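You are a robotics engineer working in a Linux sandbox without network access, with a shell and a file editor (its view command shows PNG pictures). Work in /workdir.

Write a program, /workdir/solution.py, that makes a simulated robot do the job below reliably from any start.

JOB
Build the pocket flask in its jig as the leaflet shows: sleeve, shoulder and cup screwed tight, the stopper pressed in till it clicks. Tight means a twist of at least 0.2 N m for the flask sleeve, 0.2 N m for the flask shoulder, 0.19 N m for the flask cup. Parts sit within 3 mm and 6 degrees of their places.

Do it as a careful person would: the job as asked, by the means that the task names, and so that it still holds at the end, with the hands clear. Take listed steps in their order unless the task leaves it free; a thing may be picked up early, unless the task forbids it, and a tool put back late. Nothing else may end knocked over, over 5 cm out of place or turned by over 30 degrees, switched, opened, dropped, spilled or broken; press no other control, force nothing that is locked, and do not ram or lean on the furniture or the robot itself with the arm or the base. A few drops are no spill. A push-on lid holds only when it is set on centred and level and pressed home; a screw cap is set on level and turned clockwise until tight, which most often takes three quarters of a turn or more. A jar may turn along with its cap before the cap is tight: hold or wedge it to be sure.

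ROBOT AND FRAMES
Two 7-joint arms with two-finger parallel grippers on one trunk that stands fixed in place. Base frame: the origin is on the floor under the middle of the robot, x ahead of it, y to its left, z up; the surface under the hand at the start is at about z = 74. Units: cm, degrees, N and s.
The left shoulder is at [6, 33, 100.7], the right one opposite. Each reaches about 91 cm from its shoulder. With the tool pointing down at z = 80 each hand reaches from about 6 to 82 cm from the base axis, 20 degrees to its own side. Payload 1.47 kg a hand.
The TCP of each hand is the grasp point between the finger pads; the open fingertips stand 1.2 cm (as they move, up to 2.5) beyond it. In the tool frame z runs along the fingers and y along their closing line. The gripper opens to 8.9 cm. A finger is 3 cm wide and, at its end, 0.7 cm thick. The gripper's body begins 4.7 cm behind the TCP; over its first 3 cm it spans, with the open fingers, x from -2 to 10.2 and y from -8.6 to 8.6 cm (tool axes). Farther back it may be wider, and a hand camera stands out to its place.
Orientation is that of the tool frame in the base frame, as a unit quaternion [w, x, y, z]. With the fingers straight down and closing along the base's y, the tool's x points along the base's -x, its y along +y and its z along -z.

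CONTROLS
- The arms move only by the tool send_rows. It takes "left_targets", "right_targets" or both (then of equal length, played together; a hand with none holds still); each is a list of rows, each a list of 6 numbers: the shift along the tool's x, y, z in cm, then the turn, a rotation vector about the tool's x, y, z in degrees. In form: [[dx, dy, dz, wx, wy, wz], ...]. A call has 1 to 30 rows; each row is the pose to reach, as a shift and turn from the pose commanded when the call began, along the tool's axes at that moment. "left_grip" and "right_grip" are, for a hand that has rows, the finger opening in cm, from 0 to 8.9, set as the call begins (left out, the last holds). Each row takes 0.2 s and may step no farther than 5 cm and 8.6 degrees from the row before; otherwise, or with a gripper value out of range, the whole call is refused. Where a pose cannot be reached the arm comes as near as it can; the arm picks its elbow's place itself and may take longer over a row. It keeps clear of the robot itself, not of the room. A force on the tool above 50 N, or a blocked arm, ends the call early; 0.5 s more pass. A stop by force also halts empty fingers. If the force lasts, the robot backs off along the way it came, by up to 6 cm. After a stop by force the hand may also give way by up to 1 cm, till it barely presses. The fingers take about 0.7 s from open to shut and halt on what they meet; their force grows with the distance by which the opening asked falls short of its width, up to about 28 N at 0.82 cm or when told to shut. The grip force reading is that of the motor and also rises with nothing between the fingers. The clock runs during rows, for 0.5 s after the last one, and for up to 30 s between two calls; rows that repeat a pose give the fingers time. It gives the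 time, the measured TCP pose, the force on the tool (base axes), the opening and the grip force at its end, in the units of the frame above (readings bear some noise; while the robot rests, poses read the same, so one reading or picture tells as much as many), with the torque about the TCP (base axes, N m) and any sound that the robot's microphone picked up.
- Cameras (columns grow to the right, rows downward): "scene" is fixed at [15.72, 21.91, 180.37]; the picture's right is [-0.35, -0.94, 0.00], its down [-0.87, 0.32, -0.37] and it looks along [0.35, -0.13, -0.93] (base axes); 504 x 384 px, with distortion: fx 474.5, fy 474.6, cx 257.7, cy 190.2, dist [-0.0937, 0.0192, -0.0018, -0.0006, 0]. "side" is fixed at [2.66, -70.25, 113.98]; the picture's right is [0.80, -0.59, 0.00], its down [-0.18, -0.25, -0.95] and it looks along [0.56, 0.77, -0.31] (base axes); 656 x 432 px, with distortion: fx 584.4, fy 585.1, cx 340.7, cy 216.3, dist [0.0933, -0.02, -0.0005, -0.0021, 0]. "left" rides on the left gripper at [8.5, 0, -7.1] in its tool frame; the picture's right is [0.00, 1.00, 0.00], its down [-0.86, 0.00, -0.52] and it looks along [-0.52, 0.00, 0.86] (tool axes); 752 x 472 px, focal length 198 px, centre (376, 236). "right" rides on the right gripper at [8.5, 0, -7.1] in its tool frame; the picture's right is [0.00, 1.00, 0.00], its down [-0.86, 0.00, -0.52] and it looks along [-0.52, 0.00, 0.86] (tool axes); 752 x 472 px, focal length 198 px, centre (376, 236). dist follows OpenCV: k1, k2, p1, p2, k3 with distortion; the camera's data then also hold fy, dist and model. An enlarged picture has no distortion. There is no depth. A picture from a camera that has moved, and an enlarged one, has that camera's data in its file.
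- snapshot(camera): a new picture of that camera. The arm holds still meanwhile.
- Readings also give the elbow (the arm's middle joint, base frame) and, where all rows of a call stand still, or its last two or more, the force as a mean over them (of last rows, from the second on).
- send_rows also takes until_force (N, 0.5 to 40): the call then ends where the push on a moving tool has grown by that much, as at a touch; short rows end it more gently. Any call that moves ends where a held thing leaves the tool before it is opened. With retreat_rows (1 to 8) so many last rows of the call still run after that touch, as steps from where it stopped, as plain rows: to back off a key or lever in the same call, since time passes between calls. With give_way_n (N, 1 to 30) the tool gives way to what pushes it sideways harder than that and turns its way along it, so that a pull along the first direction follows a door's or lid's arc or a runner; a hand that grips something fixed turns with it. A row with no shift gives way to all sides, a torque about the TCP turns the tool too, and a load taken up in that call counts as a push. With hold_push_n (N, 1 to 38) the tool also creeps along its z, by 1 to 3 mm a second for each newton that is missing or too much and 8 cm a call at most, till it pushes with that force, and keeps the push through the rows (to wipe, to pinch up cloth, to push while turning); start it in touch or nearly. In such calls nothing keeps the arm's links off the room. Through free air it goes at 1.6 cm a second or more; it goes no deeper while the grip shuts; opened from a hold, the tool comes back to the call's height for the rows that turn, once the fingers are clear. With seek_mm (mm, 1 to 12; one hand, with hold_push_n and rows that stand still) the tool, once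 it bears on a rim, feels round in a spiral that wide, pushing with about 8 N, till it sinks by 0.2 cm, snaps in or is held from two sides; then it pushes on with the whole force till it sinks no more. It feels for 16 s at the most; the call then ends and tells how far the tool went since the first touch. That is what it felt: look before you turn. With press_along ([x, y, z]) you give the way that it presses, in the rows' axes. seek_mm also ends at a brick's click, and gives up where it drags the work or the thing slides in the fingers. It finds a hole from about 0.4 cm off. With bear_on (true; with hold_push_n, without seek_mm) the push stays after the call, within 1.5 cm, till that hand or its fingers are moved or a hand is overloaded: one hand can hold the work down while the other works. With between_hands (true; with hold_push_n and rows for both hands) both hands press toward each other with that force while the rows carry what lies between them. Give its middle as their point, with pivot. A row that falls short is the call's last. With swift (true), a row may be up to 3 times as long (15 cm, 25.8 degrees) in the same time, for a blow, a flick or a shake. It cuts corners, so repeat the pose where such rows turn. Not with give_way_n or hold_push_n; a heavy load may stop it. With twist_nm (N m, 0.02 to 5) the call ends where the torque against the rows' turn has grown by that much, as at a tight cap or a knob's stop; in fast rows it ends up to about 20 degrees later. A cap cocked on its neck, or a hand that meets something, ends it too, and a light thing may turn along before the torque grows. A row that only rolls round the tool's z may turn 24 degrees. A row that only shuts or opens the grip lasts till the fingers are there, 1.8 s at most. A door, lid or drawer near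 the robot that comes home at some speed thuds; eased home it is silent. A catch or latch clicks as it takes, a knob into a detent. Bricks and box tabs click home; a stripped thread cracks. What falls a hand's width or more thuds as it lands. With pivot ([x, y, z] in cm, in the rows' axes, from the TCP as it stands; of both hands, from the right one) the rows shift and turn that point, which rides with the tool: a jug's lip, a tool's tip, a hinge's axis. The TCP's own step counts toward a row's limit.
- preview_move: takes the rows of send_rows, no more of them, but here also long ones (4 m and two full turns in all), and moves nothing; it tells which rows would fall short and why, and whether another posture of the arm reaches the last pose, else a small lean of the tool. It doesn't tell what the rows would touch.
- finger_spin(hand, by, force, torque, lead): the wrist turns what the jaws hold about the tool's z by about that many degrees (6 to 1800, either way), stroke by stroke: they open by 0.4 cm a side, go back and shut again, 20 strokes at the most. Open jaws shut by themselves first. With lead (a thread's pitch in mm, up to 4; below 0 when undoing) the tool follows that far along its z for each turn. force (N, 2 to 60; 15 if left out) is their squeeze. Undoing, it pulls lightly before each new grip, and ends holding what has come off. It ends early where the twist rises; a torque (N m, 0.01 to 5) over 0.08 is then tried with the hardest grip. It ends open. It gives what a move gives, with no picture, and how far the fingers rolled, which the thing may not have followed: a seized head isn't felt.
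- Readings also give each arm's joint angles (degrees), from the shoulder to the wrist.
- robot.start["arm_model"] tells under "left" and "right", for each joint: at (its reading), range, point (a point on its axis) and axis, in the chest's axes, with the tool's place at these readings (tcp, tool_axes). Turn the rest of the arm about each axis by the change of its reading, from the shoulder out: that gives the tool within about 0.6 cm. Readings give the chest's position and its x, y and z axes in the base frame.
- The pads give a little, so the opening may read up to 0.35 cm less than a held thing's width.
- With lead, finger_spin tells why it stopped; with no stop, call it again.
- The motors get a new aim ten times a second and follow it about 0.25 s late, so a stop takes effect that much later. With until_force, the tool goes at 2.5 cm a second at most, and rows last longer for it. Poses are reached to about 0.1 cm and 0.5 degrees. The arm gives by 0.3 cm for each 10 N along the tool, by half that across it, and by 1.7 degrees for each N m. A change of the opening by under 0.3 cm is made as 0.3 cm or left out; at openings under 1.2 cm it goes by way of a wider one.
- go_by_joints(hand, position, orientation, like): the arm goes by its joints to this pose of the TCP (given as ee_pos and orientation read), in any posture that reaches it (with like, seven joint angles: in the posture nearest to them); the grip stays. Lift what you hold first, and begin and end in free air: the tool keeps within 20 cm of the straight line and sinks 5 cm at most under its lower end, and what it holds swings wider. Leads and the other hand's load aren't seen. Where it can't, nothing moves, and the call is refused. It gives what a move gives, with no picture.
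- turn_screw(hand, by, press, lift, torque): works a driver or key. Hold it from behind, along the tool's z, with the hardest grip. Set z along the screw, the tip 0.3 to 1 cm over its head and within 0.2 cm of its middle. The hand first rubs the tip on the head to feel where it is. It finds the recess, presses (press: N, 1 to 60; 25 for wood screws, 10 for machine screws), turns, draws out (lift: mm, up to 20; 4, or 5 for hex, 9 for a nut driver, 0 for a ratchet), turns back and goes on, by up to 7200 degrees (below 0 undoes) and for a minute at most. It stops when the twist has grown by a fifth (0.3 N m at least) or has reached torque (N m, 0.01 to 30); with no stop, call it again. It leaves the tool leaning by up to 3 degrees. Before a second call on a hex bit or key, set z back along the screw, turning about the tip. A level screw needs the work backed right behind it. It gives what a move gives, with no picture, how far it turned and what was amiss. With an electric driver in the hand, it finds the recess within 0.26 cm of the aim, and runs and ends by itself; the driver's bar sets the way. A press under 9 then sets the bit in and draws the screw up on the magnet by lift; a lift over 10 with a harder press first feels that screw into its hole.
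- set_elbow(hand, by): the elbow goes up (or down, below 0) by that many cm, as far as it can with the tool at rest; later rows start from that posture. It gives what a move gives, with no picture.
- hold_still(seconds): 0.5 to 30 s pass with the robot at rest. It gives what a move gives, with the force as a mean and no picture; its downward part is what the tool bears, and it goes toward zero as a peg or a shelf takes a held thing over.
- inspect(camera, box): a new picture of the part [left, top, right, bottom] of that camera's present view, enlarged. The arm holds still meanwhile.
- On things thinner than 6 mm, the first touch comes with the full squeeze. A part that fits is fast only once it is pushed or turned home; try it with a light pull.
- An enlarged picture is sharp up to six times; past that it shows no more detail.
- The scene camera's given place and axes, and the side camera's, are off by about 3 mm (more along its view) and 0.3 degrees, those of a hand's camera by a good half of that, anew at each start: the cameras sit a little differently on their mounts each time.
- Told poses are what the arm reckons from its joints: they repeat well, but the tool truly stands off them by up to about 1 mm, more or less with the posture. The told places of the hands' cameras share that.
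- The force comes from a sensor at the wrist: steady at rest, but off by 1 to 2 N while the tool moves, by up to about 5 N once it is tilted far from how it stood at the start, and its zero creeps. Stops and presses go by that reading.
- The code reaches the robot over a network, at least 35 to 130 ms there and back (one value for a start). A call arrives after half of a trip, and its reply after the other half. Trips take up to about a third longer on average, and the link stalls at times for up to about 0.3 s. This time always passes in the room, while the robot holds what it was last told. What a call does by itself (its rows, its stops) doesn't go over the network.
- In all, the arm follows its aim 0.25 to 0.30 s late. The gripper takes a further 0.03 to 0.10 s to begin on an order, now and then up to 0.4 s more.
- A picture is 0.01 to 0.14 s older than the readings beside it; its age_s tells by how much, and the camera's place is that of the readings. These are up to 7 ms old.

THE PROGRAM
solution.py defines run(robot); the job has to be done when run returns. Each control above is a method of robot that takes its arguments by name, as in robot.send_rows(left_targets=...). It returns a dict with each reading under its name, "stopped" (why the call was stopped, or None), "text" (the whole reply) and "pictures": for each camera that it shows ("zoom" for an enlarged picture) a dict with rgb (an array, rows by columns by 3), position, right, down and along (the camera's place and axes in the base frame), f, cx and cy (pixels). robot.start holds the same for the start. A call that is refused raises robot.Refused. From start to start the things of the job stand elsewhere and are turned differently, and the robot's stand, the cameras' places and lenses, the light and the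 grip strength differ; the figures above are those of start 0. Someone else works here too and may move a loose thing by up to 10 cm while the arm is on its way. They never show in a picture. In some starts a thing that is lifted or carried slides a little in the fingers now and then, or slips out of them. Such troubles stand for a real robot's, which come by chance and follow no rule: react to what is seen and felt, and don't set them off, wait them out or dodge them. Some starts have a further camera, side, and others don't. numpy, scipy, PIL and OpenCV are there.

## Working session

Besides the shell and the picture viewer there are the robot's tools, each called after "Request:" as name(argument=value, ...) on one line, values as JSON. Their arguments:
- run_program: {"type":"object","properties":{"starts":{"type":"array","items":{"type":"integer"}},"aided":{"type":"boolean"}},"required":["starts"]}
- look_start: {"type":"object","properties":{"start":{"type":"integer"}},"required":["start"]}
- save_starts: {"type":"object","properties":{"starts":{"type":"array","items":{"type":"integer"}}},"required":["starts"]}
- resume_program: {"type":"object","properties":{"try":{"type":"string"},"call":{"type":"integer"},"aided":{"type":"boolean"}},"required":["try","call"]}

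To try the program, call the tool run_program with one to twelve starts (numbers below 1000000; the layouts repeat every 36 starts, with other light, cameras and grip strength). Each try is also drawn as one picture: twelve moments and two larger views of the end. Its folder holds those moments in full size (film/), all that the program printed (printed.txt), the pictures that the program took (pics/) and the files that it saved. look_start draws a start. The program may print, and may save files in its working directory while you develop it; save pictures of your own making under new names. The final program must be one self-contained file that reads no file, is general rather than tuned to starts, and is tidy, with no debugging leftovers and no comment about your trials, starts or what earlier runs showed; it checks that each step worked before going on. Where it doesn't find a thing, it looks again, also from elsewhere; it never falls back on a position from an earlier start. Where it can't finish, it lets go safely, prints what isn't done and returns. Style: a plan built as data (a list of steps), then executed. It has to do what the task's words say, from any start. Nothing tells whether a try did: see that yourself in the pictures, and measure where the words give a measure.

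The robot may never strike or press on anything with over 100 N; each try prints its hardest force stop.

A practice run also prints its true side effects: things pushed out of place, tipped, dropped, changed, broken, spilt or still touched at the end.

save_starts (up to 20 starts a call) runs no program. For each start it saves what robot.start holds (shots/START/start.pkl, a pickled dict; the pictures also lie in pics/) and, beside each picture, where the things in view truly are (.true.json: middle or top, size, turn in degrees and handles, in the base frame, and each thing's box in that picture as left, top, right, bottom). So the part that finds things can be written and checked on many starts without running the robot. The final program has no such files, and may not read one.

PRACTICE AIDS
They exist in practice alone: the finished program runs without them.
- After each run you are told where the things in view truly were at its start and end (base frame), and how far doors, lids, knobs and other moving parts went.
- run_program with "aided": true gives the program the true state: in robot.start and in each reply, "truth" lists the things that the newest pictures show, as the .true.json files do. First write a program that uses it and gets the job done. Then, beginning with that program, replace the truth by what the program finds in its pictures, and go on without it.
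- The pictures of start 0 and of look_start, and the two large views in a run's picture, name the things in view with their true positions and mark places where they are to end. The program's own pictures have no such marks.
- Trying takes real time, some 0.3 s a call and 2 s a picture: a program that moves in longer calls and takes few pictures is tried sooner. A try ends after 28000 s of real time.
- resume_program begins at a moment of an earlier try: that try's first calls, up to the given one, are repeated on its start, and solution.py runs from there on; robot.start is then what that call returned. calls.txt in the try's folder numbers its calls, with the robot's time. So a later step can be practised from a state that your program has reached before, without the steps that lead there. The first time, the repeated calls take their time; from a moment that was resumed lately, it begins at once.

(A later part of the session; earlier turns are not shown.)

Request:
run_program(starts=[360,361,362,363,364,365,366,367,368,369,370,371])

```text
start 360: the program ran to its end; ended at 800 s after 287 calls; force stops 0; side effects: none; picture: runs/059_start360/film.png
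truly, at the start (base frame, cm): flask foot middle [37.0, 34.3, 75.6], turned 117.0 degrees; foot spring middle [69.8, 6.1, 74.8], turned 68.0 degrees; liner cushion middle [42.9, 25.9, 75.1], turned 94.0 degrees; slim glass liner middle [39.7, -7.7, 80.2], turned 60.0 degrees; spacer ring middle [40.5, 46.5, 74.6], turned 94.0 degrees; neck seal middle [66.1, -26.5, 74.4], turned -11.0 degrees; carrying ring middle [62.5, -15.5, 76.3], turned -90.0 degrees; inner beaker middle [49.5, -23.3, 75.3], turned 82.0 degrees; flask sleeve middle [59.3, 38.9, 76.9], turned -173.0 degrees; flask shoulder middle [53.8, -2.3, 76.0], turned 3.0 degrees; flask stopper middle [41.8, -18.6, 75.3], turned -74.0 degrees; flask cup middle [52.4, -10.5, 76.0], turned -106.0 degrees; temperature probe middle [45.7, -41.4, 74.7], turned 0.0 degrees; temperature probe middle [37.7, -41.4, 74.7], turned 0.0 degrees; temperature probe middle [41.7, -42.6, 74.7], turned 0.0 degrees; temperature probe middle [53.7, -41.4, 74.7], turned 0.0 degrees
truly, at the end (base frame, cm): flask foot middle [56.5, 9.0, 76.8], turned 88.0 degrees; foot spring middle [56.4, 9.0, 77.6], turned 63.0 degrees; liner cushion middle [56.4, 9.0, 79.1], turned 89.0 degrees; slim glass liner middle [56.4, 9.0, 85.1], turned 59.0 degrees; spacer ring middle [56.4, 9.0, 89.3], turned 93.0 degrees; neck seal middle [56.4, 9.0, 91.2], turned -13.0 degrees; carrying ring middle [56.4, 8.0, 92.1], turned -92.0 degrees; inner beaker middle [56.5, 9.0, 94.7], turned 83.0 degrees; flask sleeve middle [56.5, 9.0, 84.1], turned 96.0 degrees; flask shoulder middle [56.5, 9.0, 92.0], turned -179.0 degrees; flask stopper middle [56.5, 9.0, 94.1], turned -75.0 degrees; flask cup middle [56.5, 9.0, 94.5], turned 72.0 degrees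; temperature probe middle [45.7, -41.4, 74.7], turned 0.0 degrees; test flask middle [64.5, -45.0, 83.9], turned -90.0 degrees; temperature probe middle [49.7, -42.6, 74.7], turned 0.0 degrees; temperature probe middle [41.7, -42.6, 74.7], turned 0.0 degrees
flask foot: done
foot spring: done
liner cushion: done
glass liner: done
spacer ring: done
flask sleeve: done
neck seal: done
flask shoulder: done
carrying ring: done
flask stopper: done
inner beaker: done
flask cup: done
The flask is built.

start 361: the program ran to its end; ended at 961 s after 339 calls; force stops 0; side effects: none; picture: runs/059_start361/film.png
truly, at the start (base frame, cm): flask foot middle [49.6, -11.4, 75.6], turned -8.0 degrees; foot spring middle [56.1, -28.3, 74.8], turned 163.0 degrees; liner cushion middle [51.7, 20.1, 75.1], turned -35.0 degrees; slim glass liner middle [61.1, 24.2, 80.2], turned -171.0 degrees; spacer ring middle [51.7, 42.7, 74.6], turned 50.0 degrees; neck seal middle [64.7, -3.4, 74.4], turned 57.0 degrees; carrying ring middle [72.5, -20.6, 76.3], turned -90.0 degrees; inner beaker middle [48.1, -28.0, 75.3], turned -140.0 degrees; flask sleeve middle [53.5, 5.2, 76.9], turned -175.0 degrees; flask shoulder middle [75.2, -1.2, 76.0], turned 68.0 degrees; flask stopper middle [77.6, 12.7, 75.3], turned 115.0 degrees; flask cup middle [64.9, -11.9, 76.0], turned 9.0 degrees; temperature probe middle [47.7, -46.4, 74.7], turned 0.0 degrees; temperature probe middle [51.7, -47.6, 74.7], turned 0.0 degrees; temperature probe middle [55.7, -46.4, 74.7], turned 0.0 degrees
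truly, at the end (base frame, cm): flask foot middle [66.5, 4.0, 76.8], turned -31.0 degrees; foot spring middle [66.5, 4.0, 77.6], turned 167.0 degrees; liner cushion middle [66.5, 4.0, 79.1], turned -38.0 degrees; slim glass liner middle [66.5, 3.9, 85.1], turned -171.0 degrees; spacer ring middle [66.5, 4.0, 89.3], turned 54.0 degrees; neck seal middle [66.5, 3.9, 91.2], turned 48.0 degrees; carrying ring middle [66.5, 3.0, 92.1], turned -90.0 degrees; inner beaker middle [66.5, 4.0, 94.7], turned -180.0 degrees; flask sleeve middle [66.5, 4.0, 84.1], turned 128.0 degrees; flask shoulder middle [66.5, 4.0, 92.0], turned 146.0 degrees; flask stopper middle [66.5, 4.0, 94.1], turned 115.0 degrees; flask cup middle [66.5, 4.0, 94.5], turned -171.0 degrees; temperature probe middle [47.7, -46.4, 74.7], turned 0.0 degrees; temperature probe middle [51.7, -47.6, 74.7], turned 0.0 degrees; temperature probe middle [55.7, -46.4, 74.7], turned 0.0 degrees; temperature probe middle [59.7, -47.6, 74.7], turned 0.0 degrees
flask foot: done
foot spring: done
liner cushion: done
glass liner: done
spacer ring: done
flask sleeve: done
neck seal: it sits askew
neck seal: done
flask shoulder: done
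carrying ring: done
flask stopper: done
inner beaker: done
flask cup: done
The flask is built.

start 362: the program ran to its end; ended at 886 s after 319 calls; force stops 0; side effects: none; picture: runs/059_start362/film.png
truly, at the start (base frame, cm): flask foot middle [53.6, 4.6, 75.6], turned -120.0 degrees; foot spring middle [85.6, -33.7, 74.8], turned -165.0 degrees; liner cushion middle [52.4, 15.1, 75.1], turned 102.0 degrees; slim glass liner middle [50.5, -11.6, 80.2], turned 141.0 degrees; spacer ring middle [69.3, 3.7, 74.6], turned -99.0 degrees; neck seal middle [49.6, -16.6, 74.4], turned -168.0 degrees; carrying ring middle [72.5, -30.6, 76.3], turned -90.0 degrees; inner beaker middle [57.9, -18.6, 75.3], turned -9.0 degrees; flask sleeve middle [76.9, 21.1, 76.9], turned -33.0 degrees; flask shoulder middle [70.7, -15.0, 76.0], turned 35.0 degrees; flask stopper middle [51.9, -25.9, 75.3], turned -29.0 degrees; flask cup middle [62.8, -27.7, 76.0], turned 11.0 degrees
truly, at the end (base frame, cm): flask foot middle [66.5, -6.0, 76.8], turned -90.0 degrees; foot spring middle [66.5, -5.9, 77.6], turned -97.0 degrees; liner cushion middle [66.5, -5.9, 79.1], turned 101.0 degrees; slim glass liner middle [66.5, -5.9, 85.1], turned 143.0 degrees; spacer ring middle [66.5, -5.9, 89.3], turned 8.0 degrees; neck seal middle [66.5, -5.9, 91.2], turned -163.0 degrees; carrying ring middle [66.5, -7.0, 92.1], turned -90.0 degrees; inner beaker middle [66.5, -5.9, 94.7], turned -9.0 degrees; flask sleeve middle [66.5, -6.0, 84.1], turned -111.0 degrees; flask shoulder middle [66.5, -6.0, 92.0], turned -145.0 degrees; flask stopper middle [66.5, -6.0, 94.1], turned -29.0 degrees; flask cup middle [66.5, -6.0, 94.5], turned -169.0 degrees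; temperature probe middle [47.7, -56.4, 74.7], turned 0.0 degrees; temperature probe middle [51.7, -57.6, 74.7], turned 0.0 degrees; temperature probe middle [55.7, -56.4, 74.7], turned 0.0 degrees; temperature probe middle [59.7, -57.6, 74.7], turned 0.0 degrees
flask foot: done
foot spring: done
liner cushion: done
glass liner: done
spacer ring: done
flask sleeve: done
neck seal: it sits askew
neck seal: done
flask shoulder: done
carrying ring: done
flask stopper: done
inner beaker: done
flask cup: done
The flask is built.

start 363: the program ran to its end; ended at 765 s after 284 calls; force stops 0; side effects: none; picture: runs/059_start363/film.png
truly, at the start (base frame, cm): flask foot middle [40.0, 16.2, 75.6], turned 71.0 degrees; foot spring middle [45.6, -36.6, 74.8], turned 47.0 degrees; liner cushion middle [38.1, 37.3, 75.1], turned 91.0 degrees; slim glass liner middle [59.2, 26.4, 80.2], turned -76.0 degrees; spacer ring middle [64.3, 9.0, 74.6], turned -17.0 degrees; neck seal middle [36.8, -18.3, 74.4], turned -48.0 degrees; carrying ring middle [57.5, -25.6, 76.3], turned -90.0 degrees; inner beaker middle [39.4, -10.4, 75.3], turned 53.0 degrees; flask sleeve middle [44.1, 28.5, 76.9], turned -7.0 degrees; flask shoulder middle [34.7, -27.7, 76.0], turned -88.0 degrees; flask stopper middle [46.5, -25.5, 75.3], turned -134.0 degrees; flask cup middle [48.8, -14.8, 76.0], turned 105.0 degrees; test flask middle [59.5, -55.0, 83.9], turned -90.0 degrees; temperature probe middle [48.7, -51.4, 74.7], turned 0.0 degrees; sealed retail pack middle [90.5, -31.0, 84.5], turned -88.0 degrees; temperature probe middle [44.7, -52.6, 74.7], turned 0.0 degrees
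truly, at the end (base frame, cm): flask foot middle [51.5, -1.0, 76.8], turned 89.0 degrees; foot spring middle [51.5, -1.0, 77.6], turned 54.0 degrees; liner cushion middle [51.5, -1.0, 79.1], turned 90.0 degrees; slim glass liner middle [51.5, -1.0, 85.1], turned -76.0 degrees; spacer ring middle [51.5, -1.0, 89.3], turned -14.0 degrees; neck seal middle [51.5, -1.0, 91.2], turned -46.0 degrees; carrying ring middle [51.6, -2.1, 92.1], turned -87.0 degrees; inner beaker middle [51.5, -1.0, 94.7], turned 54.0 degrees; flask sleeve middle [51.5, -1.0, 84.1], turned 69.0 degrees; flask shoulder middle [51.5, -1.0, 92.0], turned 93.0 degrees; flask stopper middle [51.5, -1.0, 94.1], turned -134.0 degrees; flask cup middle [51.5, -1.0, 94.5], turned -75.0 degrees; test flask middle [59.5, -55.0, 83.9], turned -90.0 degrees; temperature probe middle [48.7, -51.4, 74.7], turned 0.0 degrees; temperature probe middle [40.7, -51.4, 74.7], turned 0.0 degrees; temperature probe middle [44.7, -52.6, 74.7], turned 0.0 degrees
flask foot: done
foot spring: done
liner cushion: done
glass liner: done
spacer ring: done
flask sleeve: done
neck seal: done
flask shoulder: done
carrying ring: done
flask stopper: done
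inner beaker: done
flask cup: done
The flask is built.

start 364: the program ran to its end; ended at 861 s after 316 calls; force stops 0; side effects: none; picture: runs/059_start364/film.png
truly, at the start (base frame, cm): flask foot middle [65.5, -5.7, 75.6], turned -163.0 degrees; foot spring middle [52.7, -36.4, 74.8], turned 87.0 degrees; liner cushion middle [49.6, 7.2, 75.1], turned 134.0 degrees; slim glass liner middle [44.0, 26.5, 80.2], turned 18.0 degrees; spacer ring middle [62.7, 37.9, 74.6], turned 41.0 degrees; neck seal middle [50.8, -16.2, 74.4], turned 69.0 degrees; carrying ring middle [57.5, -25.6, 76.3], turned -90.0 degrees; inner beaker middle [46.5, 17.0, 75.3], turned 136.0 degrees; flask sleeve middle [61.6, 22.7, 76.9], turned 128.0 degrees; flask shoulder middle [35.7, -6.3, 76.0], turned 149.0 degrees; flask stopper middle [43.1, -34.6, 75.3], turned -85.0 degrees; flask cup middle [47.4, -24.0, 76.0], turned 111.0 degrees
truly, at the end (base frame, cm): flask foot middle [51.5, -1.0, 76.8], turned -150.0 degrees; foot spring middle [51.5, -1.0, 77.6], turned 84.0 degrees; liner cushion middle [51.4, -1.0, 79.1], turned 133.0 degrees; slim glass liner middle [51.4, -1.0, 85.1], turned 20.0 degrees; spacer ring middle [51.4, -1.0, 89.3], turned 43.0 degrees; neck seal middle [51.4, -0.9, 91.2], turned 78.0 degrees; carrying ring middle [51.6, -2.0, 92.1], turned -88.0 degrees; inner beaker middle [51.5, -1.0, 94.7], turned 136.0 degrees; flask sleeve middle [51.5, -1.0, 84.1], turned 100.0 degrees; flask shoulder middle [51.5, -1.0, 92.0], turned -34.0 degrees; flask stopper middle [51.5, -1.0, 94.1], turned -83.0 degrees; flask cup middle [51.5, -1.0, 94.5], turned -68.0 degrees; test flask middle [59.5, -55.0, 83.9], turned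 -90.0 degrees; temperature probe middle [48.7, -51.4, 74.7], turned 0.0 degrees; temperature probe middle [40.7, -51.4, 74.7], turned 0.0 degrees; temperature probe middle [44.7, -52.6, 74.7], turned 0.0 degrees
flask foot: done
foot spring: done
liner cushion: done
glass liner: done
spacer ring: done
flask sleeve: done
neck seal: done
flask shoulder: the flask shoulder does not show where it was looked for
flask shoulder: done
carrying ring: done
flask stopper: done
inner beaker: done
flask cup: done
The flask is built.

start 365: the program ran to its end; ended at 833 s after 295 calls; force stops 0; side effects: none; picture: runs/059_start365/film.png
truly, at the start (base frame, cm): flask foot middle [54.0, -9.8, 75.6], turned -118.0 degrees; foot spring middle [43.2, 0.8, 74.8], turned -127.0 degrees; liner cushion middle [68.8, 9.2, 75.1], turned -134.0 degrees; slim glass liner middle [66.0, -3.0, 80.2], turned 99.0 degrees; spacer ring middle [43.6, 25.5, 74.6], turned 97.0 degrees; neck seal middle [69.9, -18.4, 74.4], turned 30.0 degrees; carrying ring middle [62.5, -20.6, 76.3], turned -90.0 degrees; inner beaker middle [44.7, -30.6, 75.3], turned 13.0 degrees; flask sleeve middle [42.8, 13.5, 76.9], turned -46.0 degrees; flask shoulder middle [41.2, -11.4, 76.0], turned -97.0 degrees; flask stopper middle [55.6, 17.2, 75.3], turned 172.0 degrees; flask cup middle [65.1, -32.4, 76.0], turned -132.0 degrees; temperature probe middle [37.7, -46.4, 74.7], turned 0.0 degrees; temperature probe middle [45.7, -46.4, 74.7], turned 0.0 degrees; temperature probe middle [41.7, -47.6, 74.7], turned 0.0 degrees; temperature probe middle [49.7, -47.6, 74.7], turned 0.0 degrees
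truly, at the end (base frame, cm): flask foot middle [56.5, 4.0, 76.8], turned -88.0 degrees; foot spring middle [56.5, 4.0, 77.6], turned -121.0 degrees; liner cushion middle [56.5, 4.0, 79.1], turned -133.0 degrees; slim glass liner middle [56.5, 4.0, 85.1], turned 102.0 degrees; spacer ring middle [56.5, 4.0, 89.3], turned 102.0 degrees; neck seal middle [56.5, 4.0, 91.2], turned 37.0 degrees; carrying ring middle [56.5, 3.0, 92.1], turned -88.0 degrees; inner beaker middle [56.4, 4.0, 94.7], turned 16.0 degrees; flask sleeve middle [56.5, 4.0, 84.1], turned 101.0 degrees; flask shoulder middle [56.5, 4.0, 92.0], turned 86.0 degrees; flask stopper middle [56.5, 4.0, 94.1], turned 175.0 degrees; flask cup middle [56.5, 4.0, 94.5], turned 51.0 degrees; temperature probe middle [45.7, -46.4, 74.7], turned 0.0 degrees; test flask middle [64.5, -50.0, 83.9], turned -90.0 degrees; temperature probe middle [53.7, -46.4, 74.7], turned 0.0 degrees; temperature probe middle [49.7, -47.6, 74.7], turned 0.0 degrees
flask foot: done
foot spring: done
liner cushion: done
glass liner: done
spacer ring: done
flask sleeve: done
neck seal: done
flask shoulder: done
carrying ring: done
flask stopper: done
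inner beaker: done
flask cup: done
The flask is built.

start 366: the program ran to its end; ended at 1188 s after 434 calls; force stops 0; side effects: none; picture: runs/059_start366/film.png
truly, at the start (base frame, cm): flask foot middle [45.5, 16.5, 75.6], turned 132.0 degrees; foot spring middle [70.8, 19.7, 74.8], turned 154.0 degrees; liner cushion middle [56.1, 36.9, 75.1], turned -100.0 degrees; slim glass liner middle [60.4, 50.5, 80.2], turned -172.0 degrees; spacer ring middle [73.4, 10.1, 74.6], turned 62.0 degrees; neck seal middle [47.5, -8.3, 74.4], turned 72.0 degrees; carrying ring middle [67.5, -10.6, 76.3], turned -90.0 degrees; inner beaker middle [47.9, -19.4, 75.3], turned 37.0 degrees; flask sleeve middle [70.7, 38.7, 76.9], turned -8.0 degrees; flask shoulder middle [60.6, 3.2, 76.0], turned 121.0 degrees; flask stopper middle [49.3, 6.1, 75.3], turned 98.0 degrees; flask cup middle [59.2, -23.7, 76.0], turned 170.0 degrees
truly, at the end (base frame, cm): flask foot middle [61.5, 14.0, 76.8], turned 151.0 degrees; foot spring middle [61.5, 14.0, 77.6], turned 149.0 degrees; liner cushion middle [61.5, 14.0, 79.1], turned -101.0 degrees; slim glass liner middle [61.5, 13.9, 85.1], turned -171.0 degrees; spacer ring middle [61.5, 13.9, 89.3], turned 54.0 degrees; neck seal middle [61.5, 13.9, 91.2], turned 23.0 degrees; carrying ring middle [61.5, 13.0, 92.1], turned -90.0 degrees; inner beaker middle [61.6, 14.0, 94.7], turned 12.0 degrees; flask sleeve middle [61.5, 14.0, 84.1], turned -134.0 degrees; flask shoulder middle [61.5, 14.0, 92.0], turned -117.0 degrees; flask stopper middle [61.5, 14.0, 94.1], turned 97.0 degrees; flask cup middle [61.5, 14.0, 94.5], turned 90.0 degrees; temperature probe middle [42.7, -36.4, 74.7],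 turned 0.0 degrees; temperature probe middle [50.7, -36.4, 74.7], turned 0.0 degrees; temperature probe middle [46.7, -37.6, 74.7], turned 0.0 degrees; temperature probe middle [54.7, -37.6, 74.7], turned 0.0 degrees
flask foot: done
foot spring: done
liner cushion: done
glass liner: done
spacer ring: done
flask sleeve: the flask sleeve does not show where it was looked for
flask sleeve: done
neck seal: done
flask shoulder: done
carrying ring: done
flask stopper: done
inner beaker: stopped in row 11 (right hand): the held thing left the tool; the commanded pose is now the measured one
inner beaker: done
flask cup: done
The flask is built.

start 367: the program ran to its end; ended at 2654 s after 893 calls; force stops 0; side effects: none; picture: runs/059_start367/film.png
truly, at the start (base frame, cm): flask foot middle [68.0, 24.0, 75.6], turned -84.0 degrees; foot spring middle [42.2, -6.8, 74.8], turned -61.0 degrees; liner cushion middle [45.5, 20.4, 75.1], turned 13.0 degrees; slim glass liner middle [53.0, -5.0, 80.2], turned 84.0 degrees; spacer ring middle [42.3, 35.1, 74.6], turned 137.0 degrees; neck seal middle [51.9, -15.5, 74.4], turned -79.0 degrees; carrying ring middle [62.5, -10.6, 76.3], turned -90.0 degrees; inner beaker middle [39.2, -15.7, 75.3], turned 127.0 degrees; flask sleeve middle [59.9, 45.9, 76.9], turned 95.0 degrees; flask shoulder middle [66.7, 14.5, 76.0], turned 78.0 degrees; flask stopper middle [75.0, -11.2, 75.3], turned -92.0 degrees; flask cup middle [50.2, -24.6, 76.0], turned 169.0 degrees; temperature probe middle [37.7, -36.4, 74.7], turned 0.0 degrees; temperature probe middle [45.7, -36.4, 74.7], turned 0.0 degrees; temperature probe middle [41.7, -37.6, 74.7], turned 0.0 degrees; temperature probe middle [49.7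, -37.6, 74.7], turned 0.0 degrees
truly, at the end (base frame, cm): flask foot middle [56.5, 14.0, 76.8], turned -92.0 degrees; foot spring middle [56.5, 14.0, 77.6], turned -62.0 degrees; liner cushion middle [56.5, 14.0, 79.1], turned 12.0 degrees; slim glass liner middle [57.4, 3.2, 76.7], turned -23.0 degrees; spacer ring middle [54.7, -6.6, 74.6], turned -137.0 degrees; neck seal middle [55.7, 13.8, 80.2], turned -85.0 degrees; carrying ring middle [62.5, -10.6, 76.3], turned -90.0 degrees; inner beaker middle [39.2, -15.7, 75.3], turned 127.0 degrees; flask sleeve middle [56.5, 14.0, 84.1], turned 86.0 degrees; flask shoulder middle [66.7, 14.5, 76.0], turned 78.0 degrees; flask stopper middle [75.0, -11.2, 75.3], turned -92.0 degrees; flask cup middle [50.2, -24.6, 76.0], turned 169.0 degrees; test flask middle [64.5, -40.0, 83.9], turned -90.0 degrees; temperature probe middle [45.7, -36.4, 74.7], turned 0.0 degrees; temperature probe middle [49.7, -37.6, 74.7], turned 0.0 degrees; temperature probe middle [41.7, -37.6, 74.7], turned 0.0 degrees
flask foot: done
foot spring: done
liner cushion: done
glass liner: done
spacer ring: done
flask sleeve: done
neck seal: it does not show on the jig
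neck seal: the neck seal does not show where it was looked for
neck seal: the neck seal does not show where it was looked for
neck seal: the neck seal does not show where it was looked for
neck seal: the neck seal does not show where it was looked for
neck seal: the neck seal does not show where it was looked for
neck seal: the neck seal does not show where it was looked for
neck seal: the neck seal does not show where it was looked for
neck seal: the neck seal does not show where it was looked for
neck seal: the neck seal does not show where it was looked for
Not done: neck seal, flask shoulder, carrying ring, flask stopper, inner beaker, flask cup

start 368: the program ran to its end; ended at 922 s after 322 calls; force stops 0; side effects: none; picture: runs/059_start368/film.png
truly, at the start (base frame, cm): flask foot middle [52.5, 16.5, 75.6], turned -98.0 degrees; foot spring middle [45.6, -0.3, 74.8], turned 170.0 degrees; liner cushion middle [43.3, 49.5, 75.1], turned -162.0 degrees; slim glass liner middle [73.7, 10.4, 80.2], turned -24.0 degrees; spacer ring middle [61.2, 56.4, 74.6], turned 48.0 degrees; neck seal middle [64.8, 5.5, 74.4], turned -102.0 degrees; carrying ring middle [67.5, -10.6, 76.3], turned -90.0 degrees; inner beaker middle [57.4, -12.8, 75.3], turned -142.0 degrees; flask sleeve middle [59.8, 38.1, 76.9], turned 168.0 degrees; flask shoulder middle [79.0, -17.6, 76.0], turned -9.0 degrees; flask stopper middle [45.5, 16.3, 75.3], turned 31.0 degrees; flask cup middle [54.0, -3.9, 76.0], turned 65.0 degrees; temperature probe middle [50.7, -36.4, 74.7], turned 0.0 degrees; temperature probe middle [42.7, -36.4, 74.7], turned 0.0 degrees; temperature probe middle [46.7, -37.6, 74.7], turned 0.0 degrees; temperature probe middle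 [54.7, -37.6, 74.7], turned 0.0 degrees
truly, at the end (base frame, cm): flask foot middle [61.5, 14.0, 76.8], turned -89.0 degrees; foot spring middle [61.6, 14.0, 77.6], turned 116.0 degrees; liner cushion middle [61.6, 13.9, 79.1], turned -159.0 degrees; slim glass liner middle [61.6, 13.9, 85.1], turned -19.0 degrees; spacer ring middle [61.5, 13.9, 89.3], turned 49.0 degrees; neck seal middle [61.6, 13.9, 91.2], turned -104.0 degrees; carrying ring middle [61.5, 13.0, 92.1], turned -88.0 degrees; inner beaker middle [61.4, 14.0, 94.7], turned 170.0 degrees; flask sleeve middle [61.5, 14.0, 84.1], turned 113.0 degrees; flask shoulder middle [61.5, 14.0, 92.0], turned 170.0 degrees; flask stopper middle [61.5, 14.0, 94.1], turned 32.0 degrees; flask cup middle [61.5, 14.0, 94.5], turned -173.0 degrees; temperature probe middle [42.7, -36.4, 74.7], turned 0.0 degrees; temperature probe middle [50.7, -36.4, 74.7], turned 0.0 degrees; temperature probe middle [46.7, -37.6, 74.7], turned 0.0 degrees; temperature probe middle [54.7, -37.6, 74.7], turned 0.0 degrees
flask foot: done
foot spring: done
liner cushion: done
glass liner: done
spacer ring: done
flask sleeve: done
neck seal: it sits askew
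neck seal: done
flask shoulder: done
carrying ring: done
flask stopper: done
inner beaker: done
flask cup: done
The flask is built.

start 369: the program ran to its end; ended at 709 s after 269 calls; force stops 0; side effects: none; picture: runs/059_start369/film.png
truly, at the start (base frame, cm): flask foot middle [50.1, 14.9, 75.6], turned 10.0 degrees; foot spring middle [38.2, -3.2, 74.8], turned 94.0 degrees; liner cushion middle [72.6, 9.0, 75.1], turned -88.0 degrees; slim glass liner middle [54.6, 29.3, 80.2], turned 107.0 degrees; spacer ring middle [58.3, 40.3, 74.6], turned 16.0 degrees; neck seal middle [43.8, -1.0, 74.4], turned -179.0 degrees; carrying ring middle [62.5, -20.6, 76.3], turned -90.0 degrees; inner beaker middle [52.6, -7.7, 75.3], turned -97.0 degrees; flask sleeve middle [42.7, 31.2, 76.9], turned 88.0 degrees; flask shoulder middle [64.3, -4.1, 76.0], turned 73.0 degrees; flask stopper middle [45.1, -12.2, 75.3], turned -94.0 degrees; flask cup middle [39.5, 9.4, 76.0], turned 125.0 degrees; temperature probe middle [45.7, -46.4, 74.7], turned 0.0 degrees; temperature probe middle [37.7, -46.4, 74.7], turned 0.0 degrees; temperature probe middle [41.7, -47.6, 74.7], turned 0.0 degrees; temperature probe middle [53.7, -46.4, 74.7], turned 0.0 degrees
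truly, at the end (base frame, cm): flask foot middle [56.5, 4.0, 76.8], turned 29.0 degrees; foot spring middle [56.5, 4.0, 77.6], turned 94.0 degrees; liner cushion middle [56.6, 4.0, 79.1], turned -91.0 degrees; slim glass liner middle [56.6, 4.0, 85.1], turned 107.0 degrees; spacer ring middle [56.6, 4.0, 89.3], turned 18.0 degrees; neck seal middle [56.6, 4.0, 91.2], turned 176.0 degrees; carrying ring middle [56.5, 3.0, 92.1], turned -90.0 degrees; inner beaker middle [56.5, 4.0, 94.7], turned -98.0 degrees; flask sleeve middle [56.5, 4.0, 84.1], turned 89.0 degrees; flask shoulder middle [56.5, 4.0, 92.0], turned -108.0 degrees; flask stopper middle [56.5, 4.0, 94.1], turned -94.0 degrees; flask cup middle [56.5, 4.0, 94.5], turned -56.0 degrees; temperature probe middle [45.7, -46.4, 74.7], turned 0.0 degrees; test flask middle [64.5, -50.0, 83.9], turned -90.0 degrees; temperature probe middle [53.7, -46.4, 74.7], turned 0.0 degrees; temperature probe middle [49.7, -47.6, 74.7], turned 0.0 degrees
flask foot: done
foot spring: done
liner cushion: done
glass liner: done
spacer ring: done
flask sleeve: done
neck seal: done
flask shoulder: done
carrying ring: done
flask stopper: done
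inner beaker: done
flask cup: done
The flask is built.

start 370: the program ran to its end; ended at 835 s after 298 calls; force stops 0; side effects: none; picture: runs/059_start370/film.png
truly, at the start (base frame, cm): flask foot middle [46.4, 20.8, 75.6], turned -144.0 degrees; foot spring middle [37.2, 7.6, 74.8], turned 115.0 degrees; liner cushion middle [56.7, 23.6, 75.1], turned -125.0 degrees; slim glass liner middle [68.0, 17.3, 80.2], turned 24.0 degrees; spacer ring middle [58.3, 45.2, 74.6], turned 146.0 degrees; neck seal middle [66.2, 4.0, 74.4], turned 159.0 degrees; carrying ring middle [62.5, -10.6, 76.3], turned -90.0 degrees; inner beaker middle [51.6, -16.7, 75.3], turned -135.0 degrees; flask sleeve middle [43.3, 48.0, 76.9], turned -58.0 degrees; flask shoulder middle [53.9, 2.2, 76.0], turned -166.0 degrees; flask stopper middle [43.6, 4.3, 75.3], turned -83.0 degrees; flask cup middle [46.0, 11.1, 76.0], turned -176.0 degrees; temperature probe middle [45.7, -36.4, 74.7], turned 0.0 degrees; temperature probe middle [37.7, -36.4, 74.7], turned 0.0 degrees; test flask middle [64.5, -40.0, 83.9], turned -90.0 degrees; temperature probe middle [53.7, -36.4, 74.7], turned 0.0 degrees
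truly, at the end (base frame, cm): flask foot middle [56.5, 14.0, 76.8], turned -150.0 degrees; foot spring middle [56.5, 13.9, 77.6], turned 114.0 degrees; liner cushion middle [56.5, 14.0, 79.1], turned -126.0 degrees; slim glass liner middle [56.6, 14.0, 85.1], turned 25.0 degrees; spacer ring middle [56.5, 14.0, 89.3], turned 149.0 degrees; neck seal middle [56.6, 14.0, 91.2], turned 161.0 degrees; carrying ring middle [56.5, 13.0, 92.1], turned -90.0 degrees; inner beaker middle [56.5, 13.9, 94.7], turned 175.0 degrees; flask sleeve middle [56.5, 14.0, 84.1], turned -76.0 degrees; flask shoulder middle [56.5, 14.0, 92.0], turned 15.0 degrees; flask stopper middle [56.5, 14.0, 94.1], turned -142.0 degrees; flask cup middle [56.5, 14.0, 94.5], turned 6.0 degrees; test flask middle [64.5, -40.0, 83.9], turned -90.0 degrees; temperature probe middle [45.7, -36.4, 74.7], turned 0.0 degrees; temperature probe middle [49.7, -37.6, 74.7], turned 0.0 degrees; temperature probe middle [41.7, -37.6, 74.7], turned 0.0 degrees
flask foot: done
foot spring: done
liner cushion: done
glass liner: done
spacer ring: done
flask sleeve: done
neck seal: it sits askew
neck seal: done
flask shoulder: done
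carrying ring: done
flask stopper: done
inner beaker: done
flask cup: done
The flask is built.

start 371: the program ran to its end; ended at 820 s after 285 calls; force stops 0; side effects: none; picture: runs/059_start371/film.png
truly, at the start (base frame, cm): flask foot middle [52.4, -4.6, 75.6], turned -175.0 degrees; foot spring middle [65.5, 7.6, 74.8], turned -127.0 degrees; liner cushion middle [41.0, 23.2, 75.1], turned 21.0 degrees; slim glass liner middle [64.5, -10.5, 80.2], turned -30.0 degrees; spacer ring middle [39.8, 5.2, 74.6], turned -85.0 degrees; neck seal middle [33.8, 15.2, 74.4], turned 128.0 degrees; carrying ring middle [57.5, -20.6, 76.3], turned -90.0 degrees; inner beaker middle [31.3, -17.7, 75.3], turned 36.0 degrees; flask sleeve middle [46.9, 34.5, 76.9], turned -36.0 degrees; flask shoulder middle [38.8, -9.0, 76.0], turned -80.0 degrees; flask stopper middle [58.6, -27.9, 75.3], turned -83.0 degrees; flask cup middle [40.7, -22.8, 76.0], turned 160.0 degrees; leaflet middle [79.6, 8.9, 87.3], turned -89.0 degrees; test flask middle [59.5, -50.0, 83.9], turned -90.0 degrees; temperature probe middle [40.7, -46.4, 74.7], turned 0.0 degrees; temperature probe middle [48.7, -46.4, 74.7], turned 0.0 degrees
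truly, at the end (base frame, cm): flask foot middle [51.5, 4.0, 76.8], turned -152.0 degrees; foot spring middle [51.5, 4.0, 77.6], turned -126.0 degrees; liner cushion middle [51.5, 4.0, 79.1], turned 21.0 degrees; slim glass liner middle [51.5, 4.0, 85.1], turned -31.0 degrees; spacer ring middle [51.5, 4.0, 89.3], turned -86.0 degrees; neck seal middle [51.6, 3.9, 91.2], turned 126.0 degrees; carrying ring middle [51.5, 3.0, 92.1], turned -90.0 degrees; inner beaker middle [51.5, 4.0, 94.7], turned 36.0 degrees; flask sleeve middle [51.5, 4.0, 84.1], turned 90.0 degrees; flask shoulder middle [51.5, 4.0, 92.0], turned 100.0 degrees; flask stopper middle [51.5, 4.0, 94.1], turned -83.0 degrees; flask cup middle [51.5, 4.0, 94.5], turned -21.0 degrees; test flask middle [59.5, -50.0, 83.9], turned -90.0 degrees; temperature probe middle [48.7, -46.4, 74.7], turned 0.0 degrees; temperature probe middle [40.7, -46.4, 74.7], turned 0.0 degrees; temperature probe middle [44.7, -47.6, 74.7], turned 0.0 degrees
flask foot: done
foot spring: done
liner cushion: done
glass liner: done
spacer ring: done
flask sleeve: done
neck seal: done
flask shoulder: done
carrying ring: done
flask stopper: done
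inner beaker: done
flask cup: done
The flask is built.
```

```bash
cd /workdir; cmp solution.py dev/solution_059.py && echo same; wc -l solution.py src/*; ls runs/059_start367; cat runs/059_start367/printed.txt; wc -l runs/059_start367/calls.txt
```

```text
same
  1966 solution.py
   113 src/a_geom.py
   203 src/b_shapes.py
   224 src/c_fit.py
   109 src/d_bench.py
   207 src/e_survey.py
   232 src/f_arm.py
   273 src/g_ways.py
   622 src/h_work.py
  3949 total
calls.txt
film
film.png
pics
printed.txt
solution.py
flask foot: done
foot spring: done
liner cushion: done
glass liner: done
spacer ring: done
flask sleeve: done
neck seal: it does not show on the jig
neck seal: the neck seal does not show where it was looked for
neck seal: the neck seal does not show where it was looked for
neck seal: the neck seal does not show where it was looked for
neck seal: the neck seal does not show where it was looked for
neck seal: the neck seal does not show where it was looked for
neck seal: the neck seal does not show where it was looked for
neck seal: the neck seal does not show where it was looked for
neck seal: the neck seal does not show where it was looked for
neck seal: the neck seal does not show where it was looked for
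Not done: neck seal, flask shoulder, carrying ring, flask stopper, inner beaker, flask cup
893 runs/059_start367/calls.txt
```

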